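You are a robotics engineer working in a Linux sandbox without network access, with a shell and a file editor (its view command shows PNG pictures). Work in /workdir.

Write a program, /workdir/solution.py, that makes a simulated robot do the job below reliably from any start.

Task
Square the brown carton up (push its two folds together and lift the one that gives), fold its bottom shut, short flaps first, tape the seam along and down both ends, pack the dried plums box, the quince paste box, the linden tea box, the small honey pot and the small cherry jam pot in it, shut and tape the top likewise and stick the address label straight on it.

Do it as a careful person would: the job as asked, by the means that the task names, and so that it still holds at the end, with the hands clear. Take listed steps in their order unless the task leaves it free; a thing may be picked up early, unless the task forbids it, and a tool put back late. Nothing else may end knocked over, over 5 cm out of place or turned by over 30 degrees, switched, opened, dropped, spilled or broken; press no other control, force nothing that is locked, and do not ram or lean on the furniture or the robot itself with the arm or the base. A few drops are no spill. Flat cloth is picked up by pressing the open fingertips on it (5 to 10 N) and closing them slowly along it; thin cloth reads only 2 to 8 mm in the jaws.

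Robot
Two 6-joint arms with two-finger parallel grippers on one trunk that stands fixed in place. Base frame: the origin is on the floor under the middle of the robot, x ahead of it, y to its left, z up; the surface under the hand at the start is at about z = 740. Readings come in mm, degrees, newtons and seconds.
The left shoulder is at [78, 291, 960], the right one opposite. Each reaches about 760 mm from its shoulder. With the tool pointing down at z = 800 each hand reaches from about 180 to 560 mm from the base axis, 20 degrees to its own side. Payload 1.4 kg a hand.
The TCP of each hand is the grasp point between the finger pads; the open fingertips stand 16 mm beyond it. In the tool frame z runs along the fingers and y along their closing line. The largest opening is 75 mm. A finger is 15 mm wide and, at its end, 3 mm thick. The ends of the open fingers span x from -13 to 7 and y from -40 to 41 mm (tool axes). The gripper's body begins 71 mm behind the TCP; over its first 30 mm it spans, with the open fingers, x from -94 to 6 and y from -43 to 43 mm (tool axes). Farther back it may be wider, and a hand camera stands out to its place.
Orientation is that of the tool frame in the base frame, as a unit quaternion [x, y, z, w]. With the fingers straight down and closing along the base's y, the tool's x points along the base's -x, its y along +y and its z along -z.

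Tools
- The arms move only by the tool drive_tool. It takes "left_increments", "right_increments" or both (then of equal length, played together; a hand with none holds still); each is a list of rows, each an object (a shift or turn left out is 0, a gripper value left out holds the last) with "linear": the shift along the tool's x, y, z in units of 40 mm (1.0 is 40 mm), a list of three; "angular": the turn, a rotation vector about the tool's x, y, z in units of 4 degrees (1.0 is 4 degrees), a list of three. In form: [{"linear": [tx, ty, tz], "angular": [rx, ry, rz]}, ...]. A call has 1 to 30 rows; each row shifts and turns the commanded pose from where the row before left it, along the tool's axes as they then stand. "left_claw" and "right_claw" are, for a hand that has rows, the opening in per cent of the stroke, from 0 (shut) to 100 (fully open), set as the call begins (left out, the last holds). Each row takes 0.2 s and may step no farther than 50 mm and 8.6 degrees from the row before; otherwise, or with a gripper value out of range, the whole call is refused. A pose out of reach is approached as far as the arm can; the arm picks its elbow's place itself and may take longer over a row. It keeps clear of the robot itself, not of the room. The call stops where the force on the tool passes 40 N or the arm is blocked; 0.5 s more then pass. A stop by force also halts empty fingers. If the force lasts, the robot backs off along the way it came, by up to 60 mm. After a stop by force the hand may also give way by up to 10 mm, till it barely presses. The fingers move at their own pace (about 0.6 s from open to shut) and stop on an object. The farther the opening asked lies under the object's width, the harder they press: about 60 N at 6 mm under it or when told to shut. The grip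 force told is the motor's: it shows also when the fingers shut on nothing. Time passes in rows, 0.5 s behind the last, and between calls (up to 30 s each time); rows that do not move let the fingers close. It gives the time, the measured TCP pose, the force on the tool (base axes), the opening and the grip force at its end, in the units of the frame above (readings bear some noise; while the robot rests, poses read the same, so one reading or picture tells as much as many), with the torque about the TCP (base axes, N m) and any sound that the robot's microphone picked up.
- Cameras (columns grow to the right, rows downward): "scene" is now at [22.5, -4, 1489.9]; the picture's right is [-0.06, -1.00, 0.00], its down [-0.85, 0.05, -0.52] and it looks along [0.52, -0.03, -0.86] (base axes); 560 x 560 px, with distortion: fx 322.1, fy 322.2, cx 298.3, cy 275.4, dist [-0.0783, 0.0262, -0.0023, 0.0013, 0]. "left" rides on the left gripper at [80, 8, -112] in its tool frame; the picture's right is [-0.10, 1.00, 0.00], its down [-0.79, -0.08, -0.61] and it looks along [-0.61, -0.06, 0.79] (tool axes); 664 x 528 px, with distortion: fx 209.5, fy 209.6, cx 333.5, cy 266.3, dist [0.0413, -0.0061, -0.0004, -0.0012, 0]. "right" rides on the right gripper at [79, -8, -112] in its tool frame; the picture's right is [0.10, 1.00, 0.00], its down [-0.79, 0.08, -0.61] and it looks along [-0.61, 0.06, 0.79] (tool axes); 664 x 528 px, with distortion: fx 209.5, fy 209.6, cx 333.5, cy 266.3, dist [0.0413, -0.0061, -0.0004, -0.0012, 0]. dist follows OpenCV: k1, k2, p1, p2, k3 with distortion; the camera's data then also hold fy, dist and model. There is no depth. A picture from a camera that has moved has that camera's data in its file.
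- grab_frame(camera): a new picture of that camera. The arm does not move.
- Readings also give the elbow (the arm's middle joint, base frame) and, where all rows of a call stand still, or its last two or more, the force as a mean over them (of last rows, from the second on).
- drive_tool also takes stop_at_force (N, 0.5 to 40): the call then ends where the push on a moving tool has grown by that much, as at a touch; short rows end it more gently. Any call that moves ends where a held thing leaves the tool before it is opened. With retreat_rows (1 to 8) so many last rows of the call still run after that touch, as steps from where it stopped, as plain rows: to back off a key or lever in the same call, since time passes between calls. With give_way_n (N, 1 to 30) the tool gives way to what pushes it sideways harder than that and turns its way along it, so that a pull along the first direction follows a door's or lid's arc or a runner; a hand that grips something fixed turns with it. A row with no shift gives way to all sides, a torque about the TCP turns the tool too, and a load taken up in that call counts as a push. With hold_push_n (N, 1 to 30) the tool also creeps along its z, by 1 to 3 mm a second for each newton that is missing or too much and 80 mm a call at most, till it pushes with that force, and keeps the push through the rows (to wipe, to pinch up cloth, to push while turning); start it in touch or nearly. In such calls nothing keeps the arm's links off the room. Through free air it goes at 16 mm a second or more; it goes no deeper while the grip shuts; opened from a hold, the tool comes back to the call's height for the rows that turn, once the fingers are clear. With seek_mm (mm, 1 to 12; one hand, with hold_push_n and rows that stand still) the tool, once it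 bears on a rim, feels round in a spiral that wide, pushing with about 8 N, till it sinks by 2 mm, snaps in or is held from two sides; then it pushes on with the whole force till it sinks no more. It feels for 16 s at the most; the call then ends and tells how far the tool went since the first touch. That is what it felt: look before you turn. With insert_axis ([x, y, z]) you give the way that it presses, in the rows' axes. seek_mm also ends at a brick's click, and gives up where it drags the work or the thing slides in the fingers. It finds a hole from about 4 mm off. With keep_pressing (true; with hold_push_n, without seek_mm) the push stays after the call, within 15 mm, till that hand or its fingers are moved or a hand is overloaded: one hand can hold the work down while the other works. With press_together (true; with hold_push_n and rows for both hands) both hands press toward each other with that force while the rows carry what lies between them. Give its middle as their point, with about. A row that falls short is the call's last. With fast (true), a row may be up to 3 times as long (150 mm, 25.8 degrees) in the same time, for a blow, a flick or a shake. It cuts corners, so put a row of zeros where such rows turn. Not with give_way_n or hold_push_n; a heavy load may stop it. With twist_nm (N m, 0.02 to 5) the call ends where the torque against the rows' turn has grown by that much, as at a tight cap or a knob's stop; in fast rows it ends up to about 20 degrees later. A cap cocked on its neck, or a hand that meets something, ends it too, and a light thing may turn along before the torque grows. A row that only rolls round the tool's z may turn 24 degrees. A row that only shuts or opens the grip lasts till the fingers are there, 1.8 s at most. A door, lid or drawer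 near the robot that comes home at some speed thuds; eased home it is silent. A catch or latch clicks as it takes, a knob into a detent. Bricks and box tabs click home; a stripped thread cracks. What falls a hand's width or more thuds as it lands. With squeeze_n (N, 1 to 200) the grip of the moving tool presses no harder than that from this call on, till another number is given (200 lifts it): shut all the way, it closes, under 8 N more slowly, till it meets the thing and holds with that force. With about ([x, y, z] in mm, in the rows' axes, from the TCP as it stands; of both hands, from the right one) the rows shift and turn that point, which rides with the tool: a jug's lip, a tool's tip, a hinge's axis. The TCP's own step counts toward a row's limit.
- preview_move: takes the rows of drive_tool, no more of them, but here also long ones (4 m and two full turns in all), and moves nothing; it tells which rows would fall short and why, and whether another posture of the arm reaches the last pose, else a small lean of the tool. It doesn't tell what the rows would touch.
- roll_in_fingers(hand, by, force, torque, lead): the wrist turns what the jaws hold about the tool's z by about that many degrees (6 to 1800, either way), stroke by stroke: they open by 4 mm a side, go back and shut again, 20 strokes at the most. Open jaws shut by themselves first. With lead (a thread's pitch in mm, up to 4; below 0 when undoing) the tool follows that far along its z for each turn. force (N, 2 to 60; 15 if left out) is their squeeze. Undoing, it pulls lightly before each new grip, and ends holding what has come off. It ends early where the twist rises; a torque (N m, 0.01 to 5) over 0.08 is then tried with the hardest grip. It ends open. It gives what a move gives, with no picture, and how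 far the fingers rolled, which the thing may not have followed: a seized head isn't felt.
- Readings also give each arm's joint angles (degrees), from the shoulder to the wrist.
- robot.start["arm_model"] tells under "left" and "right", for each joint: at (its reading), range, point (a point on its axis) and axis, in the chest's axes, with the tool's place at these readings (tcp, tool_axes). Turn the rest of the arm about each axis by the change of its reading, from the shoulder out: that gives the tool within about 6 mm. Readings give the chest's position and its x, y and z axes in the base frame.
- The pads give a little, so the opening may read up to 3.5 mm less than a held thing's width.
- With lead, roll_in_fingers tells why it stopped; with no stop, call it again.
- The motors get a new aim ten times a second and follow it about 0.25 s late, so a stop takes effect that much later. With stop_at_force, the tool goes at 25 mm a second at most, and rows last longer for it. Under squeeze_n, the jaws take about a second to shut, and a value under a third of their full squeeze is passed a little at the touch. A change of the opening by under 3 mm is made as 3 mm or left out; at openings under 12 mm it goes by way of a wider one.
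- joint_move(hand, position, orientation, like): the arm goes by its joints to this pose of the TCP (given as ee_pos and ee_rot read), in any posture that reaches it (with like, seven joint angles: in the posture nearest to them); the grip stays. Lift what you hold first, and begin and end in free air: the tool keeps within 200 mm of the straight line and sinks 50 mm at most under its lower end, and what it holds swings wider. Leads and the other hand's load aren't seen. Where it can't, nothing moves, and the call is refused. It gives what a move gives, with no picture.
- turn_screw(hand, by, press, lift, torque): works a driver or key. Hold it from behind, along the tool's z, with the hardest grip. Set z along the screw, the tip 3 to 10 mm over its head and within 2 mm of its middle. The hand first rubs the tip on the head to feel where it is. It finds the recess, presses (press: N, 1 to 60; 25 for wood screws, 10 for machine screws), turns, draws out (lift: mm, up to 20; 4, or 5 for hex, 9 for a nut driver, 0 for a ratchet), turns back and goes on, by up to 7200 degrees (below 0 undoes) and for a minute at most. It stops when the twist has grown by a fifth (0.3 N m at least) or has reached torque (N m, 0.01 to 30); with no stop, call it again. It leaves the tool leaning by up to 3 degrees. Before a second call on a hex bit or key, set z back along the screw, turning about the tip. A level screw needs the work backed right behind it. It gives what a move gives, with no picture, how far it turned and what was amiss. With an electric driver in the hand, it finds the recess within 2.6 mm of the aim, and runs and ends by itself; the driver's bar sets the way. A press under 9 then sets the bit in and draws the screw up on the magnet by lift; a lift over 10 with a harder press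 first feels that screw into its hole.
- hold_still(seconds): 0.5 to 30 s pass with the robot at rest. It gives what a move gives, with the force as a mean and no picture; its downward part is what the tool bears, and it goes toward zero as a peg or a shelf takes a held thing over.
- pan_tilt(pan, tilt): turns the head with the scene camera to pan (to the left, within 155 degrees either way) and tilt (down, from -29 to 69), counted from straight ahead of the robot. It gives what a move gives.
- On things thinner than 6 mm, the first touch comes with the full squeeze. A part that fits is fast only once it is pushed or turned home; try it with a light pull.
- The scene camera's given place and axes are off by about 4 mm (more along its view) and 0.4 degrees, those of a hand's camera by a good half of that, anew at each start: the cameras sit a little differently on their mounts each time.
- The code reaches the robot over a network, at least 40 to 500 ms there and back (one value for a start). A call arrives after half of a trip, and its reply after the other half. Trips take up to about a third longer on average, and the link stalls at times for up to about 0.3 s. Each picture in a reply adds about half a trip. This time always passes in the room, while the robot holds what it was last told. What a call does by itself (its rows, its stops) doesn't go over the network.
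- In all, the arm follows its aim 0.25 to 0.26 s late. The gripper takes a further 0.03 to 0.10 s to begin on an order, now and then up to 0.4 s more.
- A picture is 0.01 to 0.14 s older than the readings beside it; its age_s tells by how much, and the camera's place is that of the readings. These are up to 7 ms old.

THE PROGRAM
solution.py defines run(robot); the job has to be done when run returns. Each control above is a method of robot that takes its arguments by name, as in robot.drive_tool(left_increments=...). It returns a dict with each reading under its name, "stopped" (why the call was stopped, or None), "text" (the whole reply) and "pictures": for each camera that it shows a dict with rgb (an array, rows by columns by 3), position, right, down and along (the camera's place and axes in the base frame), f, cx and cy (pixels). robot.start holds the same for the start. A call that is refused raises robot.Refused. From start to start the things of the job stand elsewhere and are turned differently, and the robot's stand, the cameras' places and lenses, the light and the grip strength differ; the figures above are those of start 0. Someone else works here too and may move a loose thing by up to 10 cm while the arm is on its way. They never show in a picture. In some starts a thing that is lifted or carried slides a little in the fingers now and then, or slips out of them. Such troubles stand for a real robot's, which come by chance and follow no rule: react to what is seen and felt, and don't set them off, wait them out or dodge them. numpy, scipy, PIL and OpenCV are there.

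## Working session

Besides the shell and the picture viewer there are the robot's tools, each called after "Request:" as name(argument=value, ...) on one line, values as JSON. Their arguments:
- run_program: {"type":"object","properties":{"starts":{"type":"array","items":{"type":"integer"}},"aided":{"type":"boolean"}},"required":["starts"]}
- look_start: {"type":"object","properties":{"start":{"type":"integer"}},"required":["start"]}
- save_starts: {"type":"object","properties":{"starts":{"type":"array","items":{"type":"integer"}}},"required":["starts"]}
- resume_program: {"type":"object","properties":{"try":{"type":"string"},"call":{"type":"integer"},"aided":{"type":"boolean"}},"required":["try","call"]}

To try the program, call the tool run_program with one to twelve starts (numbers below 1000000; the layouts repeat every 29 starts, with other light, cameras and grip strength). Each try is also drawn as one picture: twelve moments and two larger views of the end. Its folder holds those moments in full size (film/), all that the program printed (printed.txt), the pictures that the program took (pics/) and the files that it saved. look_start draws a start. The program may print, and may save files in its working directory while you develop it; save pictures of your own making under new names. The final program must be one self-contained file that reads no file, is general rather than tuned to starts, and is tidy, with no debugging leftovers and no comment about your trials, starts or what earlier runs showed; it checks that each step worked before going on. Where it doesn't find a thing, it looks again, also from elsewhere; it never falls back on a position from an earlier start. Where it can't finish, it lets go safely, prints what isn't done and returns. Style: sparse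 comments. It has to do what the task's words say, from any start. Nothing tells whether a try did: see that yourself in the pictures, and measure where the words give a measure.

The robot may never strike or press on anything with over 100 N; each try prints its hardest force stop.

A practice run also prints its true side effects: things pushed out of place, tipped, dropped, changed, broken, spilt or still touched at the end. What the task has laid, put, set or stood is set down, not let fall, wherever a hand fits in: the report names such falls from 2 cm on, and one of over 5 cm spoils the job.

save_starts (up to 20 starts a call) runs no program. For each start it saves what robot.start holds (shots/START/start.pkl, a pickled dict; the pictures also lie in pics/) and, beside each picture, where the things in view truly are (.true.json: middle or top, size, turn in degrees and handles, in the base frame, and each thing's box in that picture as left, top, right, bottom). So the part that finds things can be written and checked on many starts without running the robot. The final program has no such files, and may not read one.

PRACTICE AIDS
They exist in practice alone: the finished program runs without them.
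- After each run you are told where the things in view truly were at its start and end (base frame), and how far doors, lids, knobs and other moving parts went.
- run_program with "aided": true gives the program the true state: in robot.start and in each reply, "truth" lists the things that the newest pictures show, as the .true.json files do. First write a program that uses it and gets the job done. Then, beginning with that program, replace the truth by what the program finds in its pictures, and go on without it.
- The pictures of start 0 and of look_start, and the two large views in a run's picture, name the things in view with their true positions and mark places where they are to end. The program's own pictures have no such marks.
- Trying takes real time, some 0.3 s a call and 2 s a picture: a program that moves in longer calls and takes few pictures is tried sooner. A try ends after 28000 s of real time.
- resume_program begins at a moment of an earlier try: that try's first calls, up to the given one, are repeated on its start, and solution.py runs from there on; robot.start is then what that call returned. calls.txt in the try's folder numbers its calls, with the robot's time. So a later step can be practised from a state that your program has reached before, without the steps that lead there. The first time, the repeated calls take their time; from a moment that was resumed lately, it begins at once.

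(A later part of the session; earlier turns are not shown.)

Request:
run_program(starts=[312,290,318,320,329,330,331,339,343,345,350,361], aided=true)

```text
start 312: the program ran to its end; ended at 2656 s after 1430 calls; force stops 1, the hardest at 43 N; side effects: none; picture: runs/109_start312/film.png
truly, at the start (base frame, mm): brown carton middle [424.0, 102.0, 742.0], turned -79.0 degrees; dried plums box middle [616.0, 484.0, 758.0], turned 60.0 degrees; brown carton inside top [380.0, 94.0, 818.0], turned -79.0 degrees; quince paste box middle [346.0, 516.0, 754.0], turned -166.0 degrees; linden tea box middle [338.0, 283.0, 760.0], turned 22.0 degrees; small honey pot middle [594.0, -412.0, 761.0], turned -9.0 degrees; small cherry jam pot middle [484.0, -415.0, 761.0], turned -17.0 degrees; address label middle [499.0, 321.0, 815.0], turned -79.0 degrees; brown carton back bottom flap middle [365.0, -62.0, 751.0], turned to 0.0 degrees (shut 90.0, open 0.0); brown carton front bottom flap middle [337.0, 85.0, 742.0], turned to 0.0 degrees (shut 90.0, open 0.0); brown carton left bottom flap middle [334.0, 121.0, 748.0], turned to 0.0 degrees (shut 90.0, open 0.0); brown carton back wall middle [452.0, -45.0, 751.0], turned to 178.0 degrees (shut 90.0, open 0.0); brown carton left wall middle [417.0, 137.0, 748.0], turned to 2.0 degrees (shut 90.0, open 0.0); red tape gun middle [430.0, -245.0, 769.0], turned 0.0 degrees; brown carton back top flap middle [540.0, -28.0, 751.0], turned to 0.0 degrees (shut 90.0, open 0.0); brown carton front top flap middle [511.0, 119.0, 742.0], turned to 0.0 degrees (shut 90.0, open 0.0)
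truly, at the end (base frame, mm): brown carton middle [579.0, -253.0, 792.0], turned -78.0 degrees; dried plums box middle [549.0, -268.0, 764.0], turned -78.0 degrees; quince paste box middle [527.0, -238.0, 802.0], turned 121.0 degrees; linden tea box middle [499.0, -308.0, 767.0], turned -63.0 degrees; address label middle [499.0, 321.0, 815.0], turned -79.0 degrees; brown carton left wall middle [480.0, -158.0, 792.0], turned to 91.3 degrees (shut 90.0, open 0.0); brown carton left bottom flap middle [487.0, -195.0, 746.0], turned to 89.8 degrees (shut 90.0, open 0.0); brown carton left top flap middle [482.0, -167.0, 876.0], turned to 13.7 degrees (shut 90.0, open 0.0); brown carton front bottom flap middle [542.0, -261.0, 742.0], turned to 90.1 degrees (shut 90.0, open 0.0); brown carton back wall middle [428.0, -282.0, 792.0], turned to 88.7 degrees (shut 90.0, open 0.0); brown carton front top flap middle [578.0, -253.0, 881.0], turned to 0.9 degrees (shut 90.0, open 0.0); brown carton back top flap middle [428.0, -281.0, 881.0], turned to 0.4 degrees (shut 90.0, open 0.0); brown carton right bottom flap middle [520.0, -339.0, 746.0], turned to 89.8 degrees (shut 90.0, open 0.0); brown carton right top flap middle [521.0, -344.0, 858.0], turned to 60.9 degrees (shut 90.0, open 0.0); brown carton right wall middle [527.0, -377.0, 792.0], turned to 91.3 degrees (shut 90.0, open 0.0); leaflet middle [733.0, 135.0, 873.0], turned -84.0 degrees
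truly, parts that move: brown carton back bottom flap turns from 90 (shut) to 0 (open) degrees: 0 at the start, -16.9 to 90.3 on the way, 90 at the end; brown carton front bottom flap turns from 90 (shut) to 0 (open) degrees: 0 at the start, -3.8 to 90.3 on the way, 90.1 at the end; brown carton left bottom flap turns from 90 (shut) to 0 (open) degrees: 0 at the start, 0 to 143.8 on the way, 89.8 at the end; brown carton back wall turns from 90 (shut) to 0 (open) degrees: 178 at the start, 49.1 to 178 on the way, 88.7 at the end; brown carton left wall turns from 90 (shut) to 0 (open) degrees: 2 at the start, 2 to 130.9 on the way, 91.3 at the end; brown carton back top flap turns from 90 (shut) to 0 (open) degrees: 0 at the start, -12.8 to 4 on the way, 0.4 at the end; brown carton front top flap turns from 90 (shut) to 0 (open) degrees: 0 at the start, -3.6 to 3.6 on the way, 0.9 at the end; brown carton left top flap turns from 90 (shut) to 0 (open) degrees: 0 at the start, -0.6 to 28.5 on the way, 13.7 at the end
1807 s: starting over to fold a long flap of the top (stopped in row 14 (left hand): the arm was blocked; the commanded pose is now the measured one).
2025 s: starting over to fold the other long flap of the top (stopped in row 8 (left hand): the held thing left the tool; the commanded pose is now the measured one).
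2073 s: starting over to fold the other long flap of the top (stopped in row 1 (left hand): the held thing left the tool; the commanded pose is now the measured one).
2155 s: starting over to fold the other long flap of the top (stopped in row 10 (left hand): the held thing left the tool; the commanded pose is now the measured one).
2226 s: starting over to fold the other long flap of the top (stopped in row 14 (left hand): the held thing left the tool; the commanded pose is now the measured one).
2292 s: starting over to fold the other long flap of the top (stopped in row 5 (right hand): the force on the tool passed its limit at 43 N (the readings are from after the stop); the commanded pose is now the measured one).
2499 s: starting over to fold the other long flap of the top (stopped in row 1 (left hand): the held thing left the tool; the commanded pose is now the measured one).
2655 s: starting over to fold the other long flap of the top (stopped in row 14 (left hand): the held thing left the tool; the commanded pose is now the measured one).
GAVE UP at fold the other long flap of the top; troubles 8; sim 2655 s, real 5292 s

start 290: the program ran to its end; ended at 2431 s after 1345 calls; force stops 1, the hardest at 40 N; side effects: sk tape gun is still touched; picture: runs/109_start290/film.png
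truly, at the start (base frame, mm): brown carton middle [440.0, 25.0, 742.0], turned -90.0 degrees; dried plums box middle [410.0, 225.0, 758.0], turned -85.0 degrees; brown carton inside top [395.0, 25.0, 818.0], turned -90.0 degrees; quince paste box middle [409.0, 451.0, 754.0], turned -122.0 degrees; linden tea box middle [520.0, 415.0, 760.0], turned 4.0 degrees; small honey pot middle [363.0, -496.0, 761.0], turned 132.0 degrees; small cherry jam pot middle [503.0, -535.0, 761.0], turned -78.0 degrees; address label middle [550.0, 240.0, 815.0], turned -90.0 degrees; red tape gun middle [455.0, -341.0, 769.0], turned 2.0 degrees; brown carton right bottom flap middle [355.0, -160.0, 744.0], turned to -0.0 degrees (shut 90.0, open 0.0); brown carton back bottom flap middle [351.0, -125.0, 751.0], turned to 0.0 degrees (shut 90.0, open 0.0); brown carton right wall middle [440.0, -160.0, 744.0], turned to 2.0 degrees (shut 90.0, open 0.0); label feeder middle [576.0, 240.0, 777.0], turned -90.0 degrees; brown carton back wall middle [440.0, -125.0, 751.0], turned to 178.0 degrees (shut 90.0, open 0.0)
truly, at the end (base frame, mm): dried plums box middle [568.0, -135.0, 765.0], turned -48.0 degrees; address label middle [550.0, 241.0, 815.0], turned -90.0 degrees; red tape gun middle [464.0, -563.0, 769.0], turned 56.0 degrees; brown carton back wall middle [443.0, -184.0, 792.0], turned to 90.3 degrees (shut 90.0, open 0.0); brown carton right top flap middle [549.0, -186.0, 841.0], turned to 87.0 degrees (shut 90.0, open 0.0)
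truly, parts that move: brown carton right bottom flap turns from 90 (shut) to 0 (open) degrees: -0 at the start, -0.1 to 139.6 on the way, 89.7 at the end; brown carton back bottom flap turns from 90 (shut) to 0 (open) degrees: 0 at the start, -14 to 90.3 on the way, 90.1 at the end; brown carton right wall turns from 90 (shut) to 0 (open) degrees: 2 at the start, 2 to 135 on the way, 89.7 at the end; brown carton back wall turns from 90 (shut) to 0 (open) degrees: 178 at the start, 45 to 178 on the way, 90.3 at the end; brown carton left wall turns from 90 (shut) to 0 (open) degrees: 2 at the start, 2 to 135 on the way, 89.7 at the end; brown carton left bottom flap turns from 90 (shut) to 0 (open) degrees: 0 at the start, 0 to 144.5 on the way, 89.7 at the end; brown carton left top flap turns from 90 (shut) to 0 (open) degrees: 0 at the start, -0.2 to 139.5 on the way, 87 at the end; brown carton front top flap turns from 90 (shut) to 0 (open) degrees: 0 at the start, -0.8 to 90.3 on the way, 49.1 at the end
459 s: starting over to square the carton up (stopped in row 11 (left hand): the force on the tool passed its limit at 40 N (the readings are from after the stop); the commanded pose is now the measured one).
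1928 s: starting over to tape the top (the roller has left the carton).
2073 s: starting over to tape the top (the flaps do not go down).
2167 s: starting over to tape the top (the flaps do not go down).
2260 s: starting over to tape the top (the flaps do not go down).
2333 s: starting over to tape the top (the tape gun has slipped in the fingers).
2394 s: starting over to tape the top (the tape gun has slipped in the fingers).
2423 s: starting over to tape the top (no free way for the right hand).
GAVE UP at tape the top; troubles 8; sim 2423 s, real 4624 s

start 318: the program ran to its end; ended at 2065 s after 1210 calls; force stops 0; side effects: none; picture: runs/109_start318/film.png
truly, at the start (base frame, mm): brown carton middle [402.0, 63.0, 742.0], turned -59.0 degrees; dried plums box middle [410.0, 269.0, 758.0], turned 41.0 degrees; brown carton inside top [363.0, 40.0, 818.0], turned -59.0 degrees; quince paste box middle [296.0, 293.0, 754.0], turned 124.0 degrees; linden tea box middle [469.0, 417.0, 760.0], turned -125.0 degrees; small honey pot middle [368.0, -485.0, 761.0], turned -91.0 degrees; small cherry jam pot middle [573.0, -508.0, 761.0], turned 69.0 degrees; address label middle [537.0, 275.0, 815.0], turned -85.0 degrees; brown carton left wall middle [384.0, 93.0, 748.0], turned to 2.0 degrees (shut 90.0, open 0.0); brown carton left top flap middle [457.0, 136.0, 748.0], turned to 0.0 degrees (shut 90.0, open 0.0); brown carton left bottom flap middle [311.0, 50.0, 748.0], turned to 0.0 degrees (shut 90.0, open 0.0); brown carton front top flap middle [478.0, 108.0, 742.0], turned to 0.0 degrees (shut 90.0, open 0.0); brown carton front bottom flap middle [325.0, 18.0, 742.0], turned to 0.0 degrees (shut 90.0, open 0.0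); brown carton back bottom flap middle [401.0, -111.0, 751.0], turned to 0.0 degrees (shut 90.0, open 0.0); label feeder middle [563.0, 277.0, 777.0], turned -85.0 degrees; brown carton back wall middle [478.0, -66.0, 751.0], turned to 178.0 degrees (shut 90.0, open 0.0)
truly, at the end (base frame, mm): address label middle [482.0, -61.0, 845.0], turned -150.0 degrees
truly, parts that move: brown carton left wall turns from 90 (shut) to 0 (open) degrees: 2 at the start, 2 to 132.6 on the way, 89.6 at the end; brown carton left top flap turns from 90 (shut) to 0 (open) degrees: 0 at the start, -0.1 to 135 on the way, 89.9 at the end; brown carton left bottom flap turns from 90 (shut) to 0 (open) degrees: 0 at the start, 0 to 140 on the way, 89.7 at the end; brown carton front top flap turns from 90 (shut) to 0 (open) degrees: 0 at the start, -0.3 to 90.3 on the way, 90.2 at the end; brown carton front bottom flap turns from 90 (shut) to 0 (open) degrees: 0 at the start, -3.9 to 90.3 on the way, 90.2 at the end; brown carton back bottom flap turns from 90 (shut) to 0 (open) degrees: 0 at the start, -16.1 to 90.3 on the way, 90 at the end; brown carton back wall turns from 90 (shut) to 0 (open) degrees: 178 at the start, 47.4 to 178 on the way, 90.4 at the end; brown carton back top flap turns from 90 (shut) to 0 (open) degrees: 0 at the start, 0 to 90.3 on the way, 90.1 at the end
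1977 s: starting over to put the tape gun back (stopped in row 5 (right hand): the held thing left the tool; the commanded pose is now the measured one).
ALL DONE; troubles 1; sim 2065 s, real 4139 s

start 320: the program ran to its end; ended at 915 s after 592 calls; force stops 0; side effects: none; picture: runs/109_start320/film.png
truly, at the start (base frame, mm): brown carton middle [524.0, 113.0, 742.0], turned -123.0 degrees; dried plums box middle [486.0, 342.0, 758.0], turned 99.0 degrees; brown carton inside top [486.0, 137.0, 818.0], turned -123.0 degrees; quince paste box middle [699.0, 216.0, 754.0], turned -153.0 degrees; linden tea box middle [537.0, 465.0, 760.0], turned 151.0 degrees; small honey pot middle [392.0, -477.0, 761.0], turned -121.0 degrees; small cherry jam pot middle [723.0, -375.0, 761.0], turned 95.0 degrees; address label middle [611.0, 343.0, 815.0], turned -90.0 degrees; red tape gun middle [512.0, -224.0, 769.0], turned -5.0 degrees; brown carton right top flap middle [494.0, -89.0, 744.0], turned to -0.0 degrees (shut 90.0, open 0.0); brown carton right wall middle [423.0, -43.0, 744.0], turned to 2.0 degrees (shut 90.0, open 0.0)
truly, at the end (base frame, mm): brown carton middle [422.0, -126.0, 866.0], turned -85.0 degrees; dried plums box middle [486.0, 342.0, 758.0], turned 99.0 degrees; quince paste box middle [395.0, 351.0, 754.0], turned -113.0 degrees; small honey pot middle [392.0, -477.0, 761.0], turned -121.0 degrees; small cherry jam pot middle [472.0, -409.0, 761.0], turned 36.0 degrees; address label middle [611.0, 343.0, 815.0], turned -90.0 degrees; brown carton left bottom flap middle [492.0, -48.0, 915.0], turned to 86.7 degrees (shut 90.0, open 0.0); brown carton back bottom flap middle [550.0, -120.0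, 946.0], turned to 41.1 degrees (shut 90.0, open 0.0); brown carton left wall middle [490.0, -10.0, 866.0], turned to 88.5 degrees (shut 90.0, open 0.0); brown carton back wall middle [575.0, -118.0, 866.0], turned to 91.5 degrees (shut 90.0, open 0.0); brown carton front bottom flap middle [440.0, -125.0, 951.0], turned to 28.0 degrees (shut 90.0, open 0.0); brown carton right bottom flap middle [505.0, -195.0, 915.0], turned to 87.6 degrees (shut 90.0, open 0.0); brown carton left top flap middle [490.0, -10.0, 782.0], turned to 0.0 degrees (shut 90.0, open 0.0); brown carton front top flap middle [423.0, -126.0, 778.0], turned to 1.5 degrees (shut 90.0, open 0.0); leaflet middle [848.0, -82.0, 873.0], turned -92.0 degrees; label feeder middle [637.0, 343.0, 777.0], turned -90.0 degrees
truly, parts that move: brown carton right top flap turns from 90 (shut) to 0 (open) degrees: -0 at the start, -0 to -0 on the way, -0 at the end; brown carton right wall turns from 90 (shut) to 0 (open) degrees: 2 at the start, 2 to 135 on the way, 87.3 at the end; brown carton left wall turns from 90 (shut) to 0 (open) degrees: 2 at the start, 2 to 135 on the way, 88.5 at the end; brown carton left bottom flap turns from 90 (shut) to 0 (open) degrees: 0 at the start, 0 to 144.2 on the way, 86.7 at the end; brown carton front bottom flap turns from 90 (shut) to 0 (open) degrees: 0 at the start, -1 to 76.4 on the way, 28 at the end; brown carton left top flap turns from 90 (shut) to 0 (open) degrees: 0 at the start, 0 to 0 on the way, 0 at the end; brown carton front top flap turns from 90 (shut) to 0 (open) degrees: 0 at the start, 0 to 1.5 on the way, 1.5 at the end; brown carton back wall turns from 90 (shut) to 0 (open) degrees: 178 at the start, 45 to 178 on the way, 91.5 at the end
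699 s: starting over to fold the other long flap of the bottom (the fingers have missed the flap).
730 s: starting over to fold the other long flap of the bottom (the fingers have missed the flap).
760 s: starting over to fold the other long flap of the bottom (the fingers have missed the flap).
788 s: starting over to fold the other long flap of the bottom (the fingers have missed the flap).
820 s: starting over to fold the other long flap of the bottom (the fingers have missed the flap).
853 s: starting over to fold the other long flap of the bottom (the fingers have missed the flap).
882 s: starting over to fold the other long flap of the bottom (the fingers have missed the flap).
914 s: starting over to fold the other long flap of the bottom (the fingers have missed the flap).
GAVE UP at fold the other long flap of the bottom; troubles 8; sim 914 s, real 1522 s

start 329: the program ran to its end; ended at 2012 s after 1189 calls; force stops 0; side effects: none; picture: runs/109_start329/film.png
truly, at the start (base frame, mm): brown carton middle [435.0, -42.0, 742.0], turned -72.0 degrees; dried plums box middle [318.0, 258.0, 758.0], turned 110.0 degrees; brown carton inside top [392.0, -56.0, 818.0], turned -72.0 degrees; quince paste box middle [392.0, 409.0, 754.0], turned 172.0 degrees; linden tea box middle [596.0, 84.0, 760.0], turned -118.0 degrees; small honey pot middle [398.0, -514.0, 761.0], turned 162.0 degrees; small cherry jam pot middle [587.0, -544.0, 761.0], turned 79.0 degrees; address label middle [432.0, 249.0, 815.0], turned -59.0 degrees; brown carton left bottom flap middle [343.0, -36.0, 748.0], turned to 0.0 degrees (shut 90.0, open 0.0); brown carton left wall middle [424.0, -9.0, 748.0], turned to 2.0 degrees (shut 90.0, open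 0.0); label feeder middle [454.0, 263.0, 777.0], turned -59.0 degrees; brown carton front bottom flap middle [350.0, -70.0, 742.0], turned to 0.0 degrees (shut 90.0, open 0.0); red tape gun middle [427.0, -371.0, 769.0], turned -5.0 degrees; brown carton left top flap middle [504.0, 18.0, 748.0], turned to 0.0 degrees (shut 90.0, open 0.0); brown carton front top flap middle [519.0, -14.0, 742.0], turned to 0.0 degrees (shut 90.0, open 0.0); brown carton right bottom flap middle [413.0, -244.0, 744.0], turned to -0.0 degrees (shut 90.0, open 0.0)
truly, at the end (base frame, mm): address label middle [515.0, -137.0, 845.0], turned -126.0 degrees
truly, parts that move: brown carton left bottom flap turns from 90 (shut) to 0 (open) degrees: 0 at the start, 0 to 145 on the way, 89.7 at the end; brown carton left wall turns from 90 (shut) to 0 (open) degrees: 2 at the start, 2 to 135 on the way, 89.4 at the end; brown carton front bottom flap turns from 90 (shut) to 0 (open) degrees: 0 at the start, -1.5 to 90.3 on the way, 90.1 at the end; brown carton left top flap turns from 90 (shut) to 0 (open) degrees: 0 at the start, 0 to 140.2 on the way, 90 at the end; brown carton front top flap turns from 90 (shut) to 0 (open) degrees: 0 at the start, -2.1 to 90.3 on the way, 90.3 at the end; brown carton right bottom flap turns from 90 (shut) to 0 (open) degrees: -0 at the start, -0 to 138.7 on the way, 89.7 at the end; brown carton back bottom flap turns from 90 (shut) to 0 (open) degrees: 0 at the start, -15.4 to 90.3 on the way, 90 at the end; brown carton back wall turns from 90 (shut) to 0 (open) degrees: 178 at the start, 45 to 178 on the way, 90.6 at the end
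138 s: starting over to move the dried plums box out of the way (the dried plums box is not where it was).
212 s: starting over to move the cherry jam pot out of the way (the cherry jam pot is not where it was).
ALL DONE; troubles 2; sim 2011 s, real 4020 s

start 330: the program ran to its end; ended at 2224 s after 1233 calls; force stops 0; side effects: none; picture: runs/109_start330/film.png
truly, at the start (base frame, mm): brown carton middle [405.0, 2.0, 742.0], turned 5.0 degrees; dried plums box middle [468.0, 407.0, 758.0], turned 172.0 degrees; brown carton inside top [409.0, -43.0, 818.0], turned 5.0 degrees; quince paste box middle [368.0, 446.0, 754.0], turned -112.0 degrees; linden tea box middle [331.0, 278.0, 760.0], turned -173.0 degrees; small honey pot middle [306.0, -484.0, 761.0], turned -55.0 degrees; small cherry jam pot middle [598.0, -526.0, 761.0], turned -42.0 degrees; address label middle [526.0, 227.0, 815.0], turned -83.0 degrees; brown carton left bottom flap middle [378.0, -86.0, 748.0], turned to 0.0 degrees (shut 90.0, open 0.0); brown carton front bottom flap middle [413.0, -87.0, 742.0], turned to 0.0 degrees (shut 90.0, open 0.0); brown carton left wall middle [370.0, -2.0, 748.0], turned to 2.0 degrees (shut 90.0, open 0.0); brown carton left top flap middle [363.0, 83.0, 748.0], turned to 0.0 degrees (shut 90.0, open 0.0); brown carton front top flap middle [397.0, 90.0, 742.0], turned to 0.0 degrees (shut 90.0, open 0.0); red tape gun middle [467.0, -266.0, 769.0], turned 14.0 degrees; brown carton back bottom flap middle [563.0, -73.0, 751.0], turned to 0.0 degrees (shut 90.0, open 0.0); brown carton back wall middle [555.0, 15.0, 751.0], turned to 178.0 degrees (shut 90.0, open 0.0)
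truly, at the end (base frame, mm): address label middle [473.0, -14.0, 845.0], turned -147.0 degrees
truly, parts that move: brown carton left bottom flap turns from 90 (shut) to 0 (open) degrees: 0 at the start, 0 to 144.6 on the way, 89.7 at the end; brown carton front bottom flap turns from 90 (shut) to 0 (open) degrees: 0 at the start, -0.1 to 90.3 on the way, 90.1 at the end; brown carton left wall turns from 90 (shut) to 0 (open) degrees: 2 at the start, 2 to 135 on the way, 89.7 at the end; brown carton left top flap turns from 90 (shut) to 0 (open) degrees: 0 at the start, 0 to 139.4 on the way, 89.9 at the end; brown carton front top flap turns from 90 (shut) to 0 (open) degrees: 0 at the start, -1.8 to 90.3 on the way, 90.2 at the end; brown carton back bottom flap turns from 90 (shut) to 0 (open) degrees: 0 at the start, -18.7 to 90.3 on the way, 90 at the end; brown carton back wall turns from 90 (shut) to 0 (open) degrees: 178 at the start, 45 to 178 on the way, 90.3 at the end; brown carton back top flap turns from 90 (shut) to 0 (open) degrees: 0 at the start, 0 to 90.3 on the way, 90.1 at the end
1319 s: starting over to pack the honey pot (stopped in row 5 (right hand): the held thing left the tool; the commanded pose is now the measured one).
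ALL DONE; troubles 1; sim 2224 s, real 4357 s

start 331: the program ran to its end; ended at 2043 s after 1233 calls; force stops 0; side effects: none; picture: runs/109_start331/film.png
truly, at the start (base frame, mm): brown carton middle [440.0, 25.0, 742.0], turned -90.0 degrees; dried plums box middle [327.0, 244.0, 758.0], turned 77.0 degrees; brown carton inside top [395.0, 25.0, 818.0], turned -90.0 degrees; quince paste box middle [357.0, 420.0, 754.0], turned -6.0 degrees; linden tea box middle [530.0, 435.0, 760.0], turned -176.0 degrees; small honey pot middle [483.0, -488.0, 761.0], turned 82.0 degrees; small cherry jam pot middle [563.0, -473.0, 761.0], turned 130.0 degrees; address label middle [550.0, 240.0, 815.0], turned -90.0 degrees; brown carton left bottom flap middle [355.0, 60.0, 748.0], turned to 0.0 degrees (shut 90.0, open 0.0); brown carton left wall middle [440.0, 60.0, 748.0], turned to 2.0 degrees (shut 90.0, open 0.0); brown carton front bottom flap middle [351.0, 25.0, 742.0], turned to 0.0 degrees (shut 90.0, open 0.0); red tape gun middle [455.0, -341.0, 769.0], turned 2.0 degrees; label feeder middle [576.0, 240.0, 777.0], turned -90.0 degrees; brown carton left top flap middle [525.0, 60.0, 748.0], turned to 0.0 degrees (shut 90.0, open 0.0); brown carton front top flap middle [529.0, 25.0, 742.0], turned to 0.0 degrees (shut 90.0, open 0.0); brown carton right bottom flap middle [355.0, -160.0, 744.0], turned to -0.0 degrees (shut 90.0, open 0.0)
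truly, at the end (base frame, mm): address label middle [499.0, -55.0, 845.0], turned -145.0 degrees
truly, parts that move: brown carton left bottom flap turns from 90 (shut) to 0 (open) degrees: 0 at the start, 0 to 144.8 on the way, 89.7 at the end; brown carton left wall turns from 90 (shut) to 0 (open) degrees: 2 at the start, 2 to 135 on the way, 89.7 at the end; brown carton front bottom flap turns from 90 (shut) to 0 (open) degrees: 0 at the start, -0.5 to 90.3 on the way, 90 at the end; brown carton left top flap turns from 90 (shut) to 0 (open) degrees: 0 at the start, 0 to 127.9 on the way, 89.9 at the end; brown carton front top flap turns from 90 (shut) to 0 (open) degrees: 0 at the start, -1 to 90.3 on the way, 90.2 at the end; brown carton right bottom flap turns from 90 (shut) to 0 (open) degrees: -0 at the start, -0 to 134.6 on the way, 89.8 at the end; brown carton back bottom flap turns from 90 (shut) to 0 (open) degrees: 0 at the start, -17 to 90.3 on the way, 90 at the end; brown carton right wall turns from 90 (shut) to 0 (open) degrees: 2 at the start, 2 to 135 on the way, 89.7 at the end
1066 s: starting over to pack the dried plums box (stopped in row 11 (left hand): the held thing left the tool; the commanded pose is now the measured one).
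1639 s: starting over to tape the top (stopped in row 4 (right hand): the held thing left the tool; the commanded pose is now the measured one).
ALL DONE; troubles 2; sim 2043 s, real 4047 s

start 339: the program ran to its end; ended at 1965 s after 1141 calls; force stops 0; side effects: none; picture: runs/109_start339/film.png
truly, at the start (base frame, mm): dried plums box middle [330.0, 182.0, 758.0], turned -84.0 degrees; brown carton inside top [552.0, 24.0, 818.0], turned -169.0 degrees; quince paste box middle [322.0, 408.0, 754.0], turned 123.0 degrees; linden tea box middle [468.0, 495.0, 760.0], turned -5.0 degrees; small honey pot middle [321.0, -427.0, 761.0], turned -59.0 degrees; small cherry jam pot middle [548.0, -443.0, 761.0], turned 47.0 degrees; address label middle [550.0, 290.0, 815.0], turned -90.0 degrees; red tape gun middle [455.0, -291.0, 769.0], turned 2.0 degrees; brown carton right top flap middle [394.0, -138.0, 744.0], turned to -0.0 degrees (shut 90.0, open 0.0); label feeder middle [576.0, 290.0, 777.0], turned -90.0 degrees; brown carton back top flap middle [429.0, -135.0, 751.0], turned to 0.0 degrees (shut 90.0, open 0.0)
truly, at the end (base frame, mm): address label middle [470.0, -28.0, 845.0], turned -146.0 degrees
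truly, parts that move: brown carton right top flap turns from 90 (shut) to 0 (open) degrees: -0 at the start, -0.1 to 108 on the way, 89.9 at the end; brown carton back top flap turns from 90 (shut) to 0 (open) degrees: 0 at the start, -0.4 to 90.3 on the way, 90.2 at the end; brown carton back bottom flap turns from 90 (shut) to 0 (open) degrees: 0 at the start, -16.1 to 90.3 on the way, 90 at the end; brown carton right bottom flap turns from 90 (shut) to 0 (open) degrees: -0 at the start, -0 to 137.3 on the way, 89.8 at the end; brown carton back wall turns from 90 (shut) to 0 (open) degrees: 178 at the start, 45 to 178 on the way, 90.2 at the end; brown carton right wall turns from 90 (shut) to 0 (open) degrees: 2 at the start, 2 to 89.9 on the way, 89.8 at the end; brown carton front bottom flap turns from 90 (shut) to 0 (open) degrees: 0 at the start, -1.5 to 90.3 on the way, 90.2 at the end; brown carton left bottom flap turns from 90 (shut) to 0 (open) degrees: 0 at the start, 0 to 140.3 on the way, 89.7 at the end
ALL DONE; troubles 0; sim 1964 s, real 3979 s

start 343: the program ran to its end; ended at 2819 s after 1662 calls; force stops 0; side effects: none; picture: runs/109_start343/film.png
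truly, at the start (base frame, mm): brown carton middle [478.0, 111.0, 742.0], turned -106.0 degrees; dried plums box middle [403.0, 308.0, 758.0], turned 21.0 degrees; brown carton inside top [435.0, 124.0, 818.0], turned -106.0 degrees; quince paste box middle [406.0, 393.0, 754.0], turned 169.0 degrees; linden tea box middle [544.0, 433.0, 760.0], turned -66.0 degrees; small honey pot middle [565.0, -479.0, 761.0], turned 1.0 degrees; small cherry jam pot middle [581.0, -386.0, 761.0], turned 5.0 degrees; address label middle [661.0, 363.0, 815.0], turned -105.0 degrees; red tape gun middle [533.0, -229.0, 769.0], turned 8.0 degrees; brown carton right wall middle [426.0, -67.0, 744.0], turned to 2.0 degrees (shut 90.0, open 0.0); brown carton right bottom flap middle [345.0, -43.0, 744.0], turned to -0.0 degrees (shut 90.0, open 0.0); brown carton right top flap middle [508.0, -90.0, 744.0], turned to -0.0 degrees (shut 90.0, open 0.0)
truly, at the end (base frame, mm): address label middle [468.0, -12.0, 845.0], turned -154.0 degrees
truly, parts that move: brown carton right wall turns from 90 (shut) to 0 (open) degrees: 2 at the start, 2 to 135 on the way, 89.8 at the end; brown carton right bottom flap turns from 90 (shut) to 0 (open) degrees: -0 at the start, -0 to 139.6 on the way, 89.7 at the end; brown carton right top flap turns from 90 (shut) to 0 (open) degrees: -0 at the start, -0 to 107.9 on the way, 89.9 at the end; brown carton left wall turns from 90 (shut) to 0 (open) degrees: 2 at the start, 2 to 135 on the way, 89.8 at the end; brown carton left bottom flap turns from 90 (shut) to 0 (open) degrees: 0 at the start, 0 to 144.5 on the way, 89.7 at the end; brown carton left top flap turns from 90 (shut) to 0 (open) degrees: 0 at the start, 0 to 128.6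 on the way, 89.9 at the end; brown carton front bottom flap turns from 90 (shut) to 0 (open) degrees: 0 at the start, -1.2 to 90.3 on the way, 90 at the end; brown carton front top flap turns from 90 (shut) to 0 (open) degrees: 0 at the start, -2 to 90.3 on the way, 90.2 at the end
890 s: starting over to tape the bottom (the roller has left the carton).
1284 s: starting over to tape the bottom (the roller has left the carton).
1421 s: starting over to tape the bottom (the roller has left the carton).
ALL DONE; troubles 3; sim 2819 s, real 5799 s

start 345: the program ran to its end; ended at 543 s after 350 calls; force stops 0; side effects: none; picture: runs/109_start345/film.png
truly, at the start (base frame, mm): dried plums box middle [327.0, 310.0, 758.0], turned -40.0 degrees; brown carton inside top [439.0, 103.0, 818.0], turned -118.0 degrees; quince paste box middle [367.0, 570.0, 754.0], turned 109.0 degrees; linden tea box middle [441.0, 300.0, 760.0], turned 151.0 degrees; small honey pot middle [633.0, -50.0, 761.0], turned 64.0 degrees; small cherry jam pot middle [458.0, -464.0, 761.0], turned 44.0 degrees; address label middle [584.0, 372.0, 815.0], turned -72.0 degrees; brown carton left bottom flap middle [420.0, 153.0, 748.0], turned to 0.0 degrees (shut 90.0, open 0.0); brown carton front bottom flap middle [400.0, 124.0, 742.0], turned to 0.0 degrees (shut 90.0, open 0.0); red tape gun middle [500.0, -253.0, 769.0], turned -16.0 degrees; brown carton left wall middle [495.0, 113.0, 748.0], turned to 2.0 degrees (shut 90.0, open 0.0); brown carton back bottom flap middle [329.0, -8.0, 751.0], turned to 0.0 degrees (shut 90.0, open 0.0); brown carton right top flap middle [466.0, -121.0, 744.0], turned to -0.0 degrees (shut 90.0, open 0.0); brown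 carton right bottom flap middle [316.0, -41.0, 744.0], turned to -0.0 degrees (shut 90.0, open 0.0); brown carton right wall middle [391.0, -81.0, 744.0], turned to 2.0 degrees (shut 90.0, open 0.0); label feeder middle [608.0, 380.0, 777.0], turned -72.0 degrees
truly, at the end (base frame, mm): dried plums box middle [327.0, 310.0, 758.0], turned -40.0 degrees; quince paste box middle [367.0, 570.0, 754.0], turned 109.0 degrees; linden tea box middle [441.0, 300.0, 760.0], turned 151.0 degrees; small honey pot middle [556.0, -408.0, 761.0], turned 4.0 degrees; small cherry jam pot middle [469.0, -389.0, 761.0], turned -16.0 degrees; address label middle [584.0, 372.0, 815.0], turned -72.0 degrees; red tape gun middle [353.0, -494.0, 769.0], turned 20.0 degrees
truly, parts that move: brown carton left bottom flap turns from 90 (shut) to 0 (open) degrees: 0 at the start, 0 to 0 on the way, 0 at the end; brown carton front bottom flap turns from 90 (shut) to 0 (open) degrees: 0 at the start, 0 to 1.2 on the way, 1.2 at the end; brown carton left wall turns from 90 (shut) to 0 (open) degrees: 2 at the start, 2 to 128.7 on the way, 81.6 at the end; brown carton back bottom flap turns from 90 (shut) to 0 (open) degrees: 0 at the start, 0 to 0 on the way, 0 at the end; brown carton right top flap turns from 90 (shut) to 0 (open) degrees: -0 at the start, -0 to -0 on the way, 0 at the end; brown carton right bottom flap turns from 90 (shut) to 0 (open) degrees: -0 at the start, -0 to -0 on the way, -0 at the end; brown carton right wall turns from 90 (shut) to 0 (open) degrees: 2 at the start, 2 to 128.7 on the way, 81.6 at the end; brown carton back top flap turns from 90 (shut) to 0 (open) degrees: 0 at the start, 0 to 0 on the way, 0 at the end
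507 s: starting over to square the carton up (there is no room to square the carton up).
512 s: starting over to square the carton up (there is no room to square the carton up).
517 s: starting over to square the carton up (there is no room to square the carton up).
522 s: starting over to square the carton up (there is no room to square the carton up).
526 s: starting over to square the carton up (there is no room to square the carton up).
531 s: starting over to square the carton up (there is no room to square the carton up).
536 s: starting over to square the carton up (there is no room to square the carton up).
541 s: starting over to square the carton up (there is no room to square the carton up).
GAVE UP at square the carton up; troubles 8; sim 541 s, real 951 s

start 350: the program ran to its end; ended at 2175 s after 1237 calls; force stops 0; side effects: none; picture: runs/109_start350/film.png
truly, at the start (base frame, mm): brown carton middle [433.0, 69.0, 742.0], turned -90.0 degrees; dried plums box middle [402.0, 268.0, 758.0], turned -91.0 degrees; brown carton inside top [389.0, 69.0, 818.0], turned -90.0 degrees; quince paste box middle [707.0, 418.0, 754.0], turned 114.0 degrees; linden tea box middle [484.0, 496.0, 760.0], turned 130.0 degrees; small honey pot middle [420.0, -479.0, 761.0], turned -72.0 degrees; small cherry jam pot middle [565.0, -423.0, 761.0], turned -109.0 degrees; address label middle [555.0, 275.0, 815.0], turned -73.0 degrees; red tape gun middle [469.0, -272.0, 769.0], turned -8.0 degrees; brown carton right bottom flap middle [349.0, -116.0, 744.0], turned to -0.0 degrees (shut 90.0, open 0.0); brown carton right wall middle [434.0, -116.0, 744.0], turned to 2.0 degrees (shut 90.0, open 0.0); brown carton back bottom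 flap middle [345.0, -81.0, 751.0], turned to 0.0 degrees (shut 90.0, open 0.0)
truly, at the end (base frame, mm): address label middle [502.0, -15.0, 845.0], turned -146.0 degrees
truly, parts that move: brown carton right bottom flap turns from 90 (shut) to 0 (open) degrees: -0 at the start, -0 to 140.2 on the way, 89.7 at the end; brown carton right wall turns from 90 (shut) to 0 (open) degrees: 2 at the start, 2 to 135 on the way, 89.7 at the end; brown carton back bottom flap turns from 90 (shut) to 0 (open) degrees: 0 at the start, -15.1 to 90.3 on the way, 90 at the end; brown carton left bottom flap turns from 90 (shut) to 0 (open) degrees: 0 at the start, 0 to 139.6 on the way, 89.7 at the end; brown carton left wall turns from 90 (shut) to 0 (open) degrees: 2 at the start, 2 to 135 on the way, 89.7 at the end; brown carton front bottom flap turns from 90 (shut) to 0 (open) degrees: 0 at the start, -0.5 to 90.3 on the way, 90 at the end; brown carton left top flap turns from 90 (shut) to 0 (open) degrees: 0 at the start, 0 to 132.9 on the way, 89.9 at the end; brown carton front top flap turns from 90 (shut) to 0 (open) degrees: 0 at the start, -0.9 to 90.3 on the way, 90.2 at the end
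ALL DONE; troubles 0; sim 2175 s, real 4295 s

start 361: the program ran to its end; ended at 3118 s after 1822 calls; force stops 0; side effects: none; picture: runs/109_start361/film.png
truly, at the start (base frame, mm): brown carton middle [315.0, 115.0, 742.0], turned -6.0 degrees; dried plums box middle [590.0, 415.0, 758.0], turned 67.0 degrees; brown carton inside top [310.0, 71.0, 818.0], turned -6.0 degrees; quince paste box middle [294.0, 310.0, 754.0], turned -41.0 degrees; linden tea box middle [307.0, 414.0, 760.0], turned 170.0 degrees; small honey pot middle [464.0, -412.0, 761.0], turned -76.0 degrees; small cherry jam pot middle [349.0, -470.0, 761.0], turned -148.0 degrees; address label middle [427.0, 347.0, 815.0], turned -117.0 degrees; red tape gun middle [354.0, -221.0, 769.0], turned 6.0 degrees; label feeder middle [450.0, 336.0, 777.0], turned -117.0 degrees; brown carton left top flap middle [289.0, 203.0, 748.0], turned to 0.0 degrees (shut 90.0, open 0.0); brown carton front top flap middle [324.0, 203.0, 742.0], turned to 0.0 degrees (shut 90.0, open 0.0)
truly, at the end (base frame, mm): brown carton middle [345.0, -247.0, 866.0], turned -60.0 degrees; dried plums box middle [457.0, 483.0, 758.0], turned -60.0 degrees; brown carton inside top [411.0, -208.0, 911.0], turned -60.0 degrees; quince paste box middle [322.0, 497.0, 754.0], turned -9.0 degrees; linden tea box middle [286.0, 409.0, 760.0], turned 150.0 degrees; small honey pot middle [464.0, -412.0, 761.0], turned -76.0 degrees; small cherry jam pot middle [245.0, -381.0, 761.0], turned -64.0 degrees; address label middle [427.0, 347.0, 815.0], turned -117.0 degrees; red tape gun middle [307.0, -506.0, 769.0], turned 10.0 degrees; brown carton front top flap middle [345.0,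 -247.0, 778.0], turned to 0.4 degrees (shut 90.0, open 0.0); brown carton front bottom flap middle [378.0, -228.0, 917.0], turned to 90.2 degrees (shut 90.0, open 0.0); brown carton back bottom flap middle [444.0, -188.0, 917.0], turned to 90.3 degrees (shut 90.0, open 0.0); basket stave middle [325.0, -935.0, 800.0], turned 180.0 degrees; brown carton left bottom flap middle [374.0, -145.0, 913.0], turned to 90.0 degrees (shut 90.0, open 0.0); brown carton back wall middle [477.0, -169.0, 866.0], turned to 89.9 degrees (shut 90.0, open 0.0); brown carton back top flap middle [477.0, -169.0, 778.0], turned to 0.7 degrees (shut 90.0, open 0.0)
truly, parts that move: brown carton left top flap turns from 90 (shut) to 0 (open) degrees: 0 at the start, 0 to 0.5 on the way, 0.4 at the end; brown carton front top flap turns from 90 (shut) to 0 (open) degrees: 0 at the start, -0.7 to 2.1 on the way, 0.4 at the end; brown carton left wall turns from 90 (shut) to 0 (open) degrees: 2 at the start, 2 to 135 on the way, 90.1 at the end; brown carton back top flap turns from 90 (shut) to 0 (open) degrees: 0 at the start, -0.3 to 4.5 on the way, 0.7 at the end; brown carton left bottom flap turns from 90 (shut) to 0 (open) degrees: 0 at the start, 0 to 139.6 on the way, 90 at the end; brown carton back wall turns from 90 (shut) to 0 (open) degrees: 178 at the start, 45 to 178 on the way, 89.9 at the end; brown carton front bottom flap turns from 90 (shut) to 0 (open) degrees: 0 at the start, 0 to 90.3 on the way, 90.2 at the end; brown carton back bottom flap turns from 90 (shut) to 0 (open) degrees: 0 at the start, -17.6 to 90.3 on the way, 90.3 at the end
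1837 s: starting over to tape the bottom (the roller has left the carton).
2013 s: starting over to tape the bottom (the roller has left the carton).
2256 s: starting over to tape the bottom (the roller has left the carton).
FAILED tape the bottom: the roller has left the carton; troubles 3; sim 3118 s, real 6876 s
```

```bash
cd /workdir; for s in 320 345; do echo == $s; grep -vE "^ *[0-9]+ +[0-9]+ +(l|r) " runs/109_start$s/log.txt | awk '/MARK.*square the carton/{f=1} f' | cut -c1-190 | head -$([ $s = 320 ] && echo 62 || echo 24) | tail -$([ $s = 320 ] && echo 34 || echo 24); done
```

```text
== 320
  372   588   grip left 2.6
  394   630 MARK 16 fold a long flap of the bottom
  397   636   box [ 494.8 -113.4   94.4] [86, 86, 37, 0] expected [ 490.3 -114.5   93.2] [86, 86, 37, 0]
  397   636    truth  [494.0, -111.0] 93 
  398   638 MARK 17 fold the other long flap of the bottom
  399   638   box [ 494.9 -113.4   94.4] [86, 86, 37, 0] expected [ 494.8 -113.4   94.4] [86, 86, 37, 0]
  399   638    truth  [494.0, -111.0] 93 
  399   638   ready room 13
  411   657   grip left 2.8
   TEXT 413 stopped in row 14 (left hand): the arm was blocked; the commanded pose is now the measured one
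  413   664   resume stopped in row 14 (left hand): the arm was blocked swing:163<fold_long:255<attempt:255
  418   672 MARK 17 fold the other long flap of the bottom
  423   681   box [ 500.8 -120.9   95.7] [86, 86, 24, 0] expected [ 494.9 -113.4   94.4] [86, 86, 37, 37]
  423   681    truth  [498.0, -120.0] 95 
  423   681   ready room 13
  434   699 TROUBLE Trouble('the fingers have missed the flap') pinch:234<fold_long:242<attempt:255
  437   699    truth snap [ 498.5 -121.7   94.4] z 866.3 skew -2 [86.7, 87.6, 28.0, 41.1]
  444   711 MARK 17 fold the other long flap of the bottom
  445   711   box [ 501.  -121.    95.8] [86, 86, 24, 0] expected [ 500.8 -120.9   95.7] [86, 86, 24, 0]
  445   711    truth  
  445   711   ready room 13
  457   730 TROUBLE Trouble('the fingers have missed the flap') pinch:234<fold_long:242<attempt:255
  460   730    truth snap [ 498.5 -121.7   94.4] z 866.3 skew -2 [86.7, 87.6, 28.0, 41.1]
  467   742 MARK 17 fold the other long flap of the bottom
  468   742   box [ 501.  -121.1   95.8] [86, 86, 24, 0] expected [ 501.  -121.    95.8] [86, 86, 24, 0]
  468   742    truth  
  468   742   ready room 13
  478   760 TROUBLE Trouble('the fingers have missed the flap') pinch:234<fold_long:242<attempt:255
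  481   760    truth snap [ 498.5 -121.7   94.4] z 866.2 skew -2 [86.7, 87.6, 28.0, 41.1]
  487   772 MARK 17 fold the other long flap of the bottom
  488   772   box [ 501.  -121.    95.8] [86, 86, 24, 0] expected [ 501.  -121.1   95.8] [86, 86, 24, 0]
  488   772    truth  
  488   772   ready room 13
  497   788 TROUBLE Trouble('the fingers have missed the flap') pinch:234<fold_long:242<attempt:255
== 345
  201   291 MARK 13 square the carton up
  202   291   tube [479.3  82.4 -28.2] 2 expected [478.9  82.7 -28. ]
  223   330   drag [443.9  16.3 -28.2] [450. -70.  -0.]
  229   343   tube [438.2  21.4   2.8] 2 expected [450.   5.  -0.]
  248   376   drag [441.9 -53.5   2.8] [450. -70.   0.]
  253   387   tube [445.3  16.3  -0. ] 2 expected [450.   5.   0.]
  269   417   drag [445.2 -58.7  -0. ] [450. -70.   0.]
  274   428   tube [445.5  15.9  -0. ] 2 expected [450.   5.   0.]
  274   428   squaring room, tilt 2.6496476846294073 0
  300   497 MARK 13 square the carton up
  305   507   tube [446.   30.4  -0.9] 80 expected [445.5  15.9  -0. ]
  305   507 TROUBLE NoRoom('there is no room to square the carton up') enough:54<lay_out:89<square_up:96<attempt:255
  308   507    truth snap 
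  310   512 MARK 13 square the carton up
  311   512   tube [446.   30.5  -1. ] 79 expected [446.   30.4  -0.9]
  311   512 TROUBLE NoRoom('there is no room to square the carton up') enough:54<lay_out:89<square_up:96<attempt:255
  314   512    truth snap 
  316   517 MARK 13 square the carton up
  317   517   tube [446.1  30.8  -0.9] 79 expected [446.   30.5  -1. ]
  317   517 TROUBLE NoRoom('there is no room to square the carton up') enough:54<lay_out:89<square_up:96<attempt:255
  320   517    truth snap 
  322   522 MARK 13 square the carton up
  323   522   tube [446.   30.8  -0.9] 79 expected [446.1  30.8  -0.9]
  323   522 TROUBLE NoRoom('there is no room to square the carton up') enough:54<lay_out:89<square_up:96<attempt:255
```

```bash
cd /workdir; for s in 343 361 290; do echo == $s; grep -B9 -A1 "roller has left" runs/109_start$s/log.txt | grep -v "TEXT" | cut -c1-330 | sed 's/   */ /g' | grep -vE "confirm|grip right" | head -$([ $s = 290 ] && echo 10 || echo 30); done
```

```text
== 343
 526 878 resume an arm fell short of its path roll:127<round_edge:135<lay_tape:174<tape_up:202<attempt:255
 527 879 resume an arm fell short of its path roll:127<round_edge:135<lay_tape:174<tape_up:202<attempt:255
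 528 880 resume an arm fell short of its path roll:127<round_edge:135<lay_tape:174<tape_up:202<attempt:255
 531 884 (115,-1,73) (117,0,73) (117,0,73) (117,-0,73) (129,1,53) (129,-2,41)
 536 888 (126,-2,39) (124,-2,42) (123,-2,41) (117,-1,44) (114,1,47)
 537 890 (106,10,44)
 537 890 TROUBLE Trouble('the roller has left the carton') roll:130<stretch:142<lay_tape:175<tape_up:202<attempt:255
 540 890 truth snap [498.0, -151.0] 140 bb=90 bt=1 bw=90 fb=90 lb=90 lt=0 lw=90
--
 757 1242 (-130,-1,4) (-129,-1,4) (-126,-1,5)R (-126,-1,5)
 757 1242 felt [-3.4 0. 0. ]
 761 1247 (-126,1,19) (-126,1,23)R (-126,2,33)R (-126,1,43)
 762 1248 (-132,2,43)
 765 1252 (-135,-3,57) (-117,-1,67) (-105,-0,66)
 770 1256 (-105,-1,67) (-105,-1,65) (-107,-1,64)R (-107,-1,64) (-107,0,63)
 775 1264 (-93,2,63)R (-67,2,63)R (-47,2,63)R (-26,1,63)R (-10,1,63)R
 786 1283 (16,1,63)R (28,1,64)R (43,1,65)R (62,1,66) (78,-1,66)R (109,2,53)R
 787 1284 (106,6,43)
 787 1284 TROUBLE Trouble('the roller has left the carton') roll:130<lay_tape:168<tape_up:202<attempt:255
 790 1284 truth snap [506.0, -156.0] 135 bb=90 fb=90 ft=-0 lb=90 lt=0 lw=90
--
 846 1379 (-130,3,2) (-128,-1,5) (-126,-1,5)R (-126,-1,5)
 846 1379 felt [-3.8 0. 0. ]
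 850 1384 (-127,1,21)R (-127,2,25) (-127,2,29) (-127,1,44)
 851 1385 (-133,1,46)
 854 1389 (-136,-4,61) (-119,-2,63) (-105,-0,64)
 859 1394 (-107,-0,65) (-106,1,67) (-106,1,64) (-106,0,64) (-106,1,63)R
 864 1401 (-93,-0,63)R (-71,0,63)R (-46,1,63)R (-28,2,63)R (-10,1,63)R
 874 1420 (15,2,63)R (29,1,64)R (44,-0,65)R (64,-1,66)R (77,-0,67) (98,0,67)R
 875 1421 (104,6,43)
== 361
 1037 1777 (-133,-4,63) (-117,-0,73) (-106,6,63)R (-115,-5,75)
 1042 1782 (-113,-5,73) (-106,-2,65) (-107,-1,64) (-106,1,63) (-106,1,62)
 1047 1789 (-89,3,62)R (-67,2,61)R (-44,3,61)R (-27,1,61)R (-12,0,62)R
 1058 1809 (14,3,61)R (25,3,62)R (39,1,63) (56,0,62)R (74,5,63)R (94,5,64)R
 1059 1810 (94,6,65)
 1059 1810 felt [0. 0. 1.6]
 1069 1828 (106,0,63)
 1072 1832 (121,-2,61) (129,-1,49) (127,-2,35)
 1077 1837 (128,-3,36) (125,-1,38) (121,0,40) (112,3,43) (104,8,47)
 1077 1837 TROUBLE Trouble('the roller has left the carton') roll:130<round_edge:136<lay_tape:174<tape_up:202<attempt:255
 1080 1837 truth snap [429.0, -235.0] 122 bb=90 bt=1 bw=90 fb=90 lb=90 lt=0 lw=90
--
 1148 1955 (-106,0,67) (-105,0,64) (-105,-1,63) (-105,-0,63) (-105,0,62)
 1153 1963 (-89,2,62)R (-66,4,62)R (-45,2,62)R (-24,2,62)R (-9,2,62)R
 1154 1965 l lean_on:87<lay_tape:163<tape_up:202<attempt:255 [ 368. -146. 929.] err [-9. 14. -2. 3. 2. -0.] lag 18
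 1163 1983 (14,1,62)R (31,3,62)R (45,0,63)R (61,-1,63)R (79,3,64)R (102,3,63)
 1164 1984 (104,2,53)
 1164 1984 felt [ 0. 0. -10.7]
 1176 2005 (104,1,55)
 1179 2008 (121,-3,56) (129,-1,41) (128,-1,26)
 1184 2013 (128,-1,25) (126,-2,28) (120,1,28) (111,5,32) (103,11,34)
 1184 2013 TROUBLE Trouble('the roller has left the carton') roll:130<round_edge:136<lay_tape:174<tape_up:202<attempt:255
 1187 2013 truth snap [439.0, -249.0] 122 bb=90 bt=1 bw=90 fb=90 lb=90 lt=0 lw=90
--
 1295 2207 (-92,2,62)R (-71,2,62)R (-47,3,61)R (-23,3,62)R (-10,3,62)R
 1296 2209 l lean_on:87<lay_tape:163<tape_up:202<attempt:255 [ 352. -116. 935.] err [-12. 16. 5. 2. 2. 0.] lag 20
 1305 2227 (16,3,62)R (31,4,62)R (46,-0,62)R (59,-0,63) (78,3,64)R (93,5,64)R
 1306 2228 (100,2,64)
 1306 2228 felt [0. 0. 0.8]
 1317 2246 (103,1,65)
== 290
 1004 1911 r lay_tape:157<tape_up:202<attempt:255 [ 637. -289. 948.] err [ -1. 1. -28. 1. 3. -0.] lag 99
 1005 1912 r lay_tape:157<tape_up:202<attempt:255 [ 637. -289. 948.] err [ -0. 0. -28. 0. 3. 0.] lag 119
 1006 1914 r lay_tape:157<tape_up:202<attempt:255 [ 639. -288. 952.] err [ 1. 2. -23. 1. 2. 0.] lag 117
 1010 1918 (-128,4,-18) (-127,5,-24) (-124,5,-25)R (-123,5,-25)
 1010 1918 felt [-0.5 0. 0. ]
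 1014 1924 (-123,6,-15) (-122,6,-8)R (-122,6,2)RS (-121,6,9)
 1015 1925 (-124,6,9)
 1017 1928 (-124,5,22) (-123,-0,47)
 1017 1928 TROUBLE Trouble('the roller has left the carton') roll:130<round_edge:135<lay_tape:161<tape_up:202<attempt:255
 1020 1928 truth snap [ 507.8 -155.2 132.8] z 792.0 skew -0 [89.2, 89.1, 78.6, 81.0]
```

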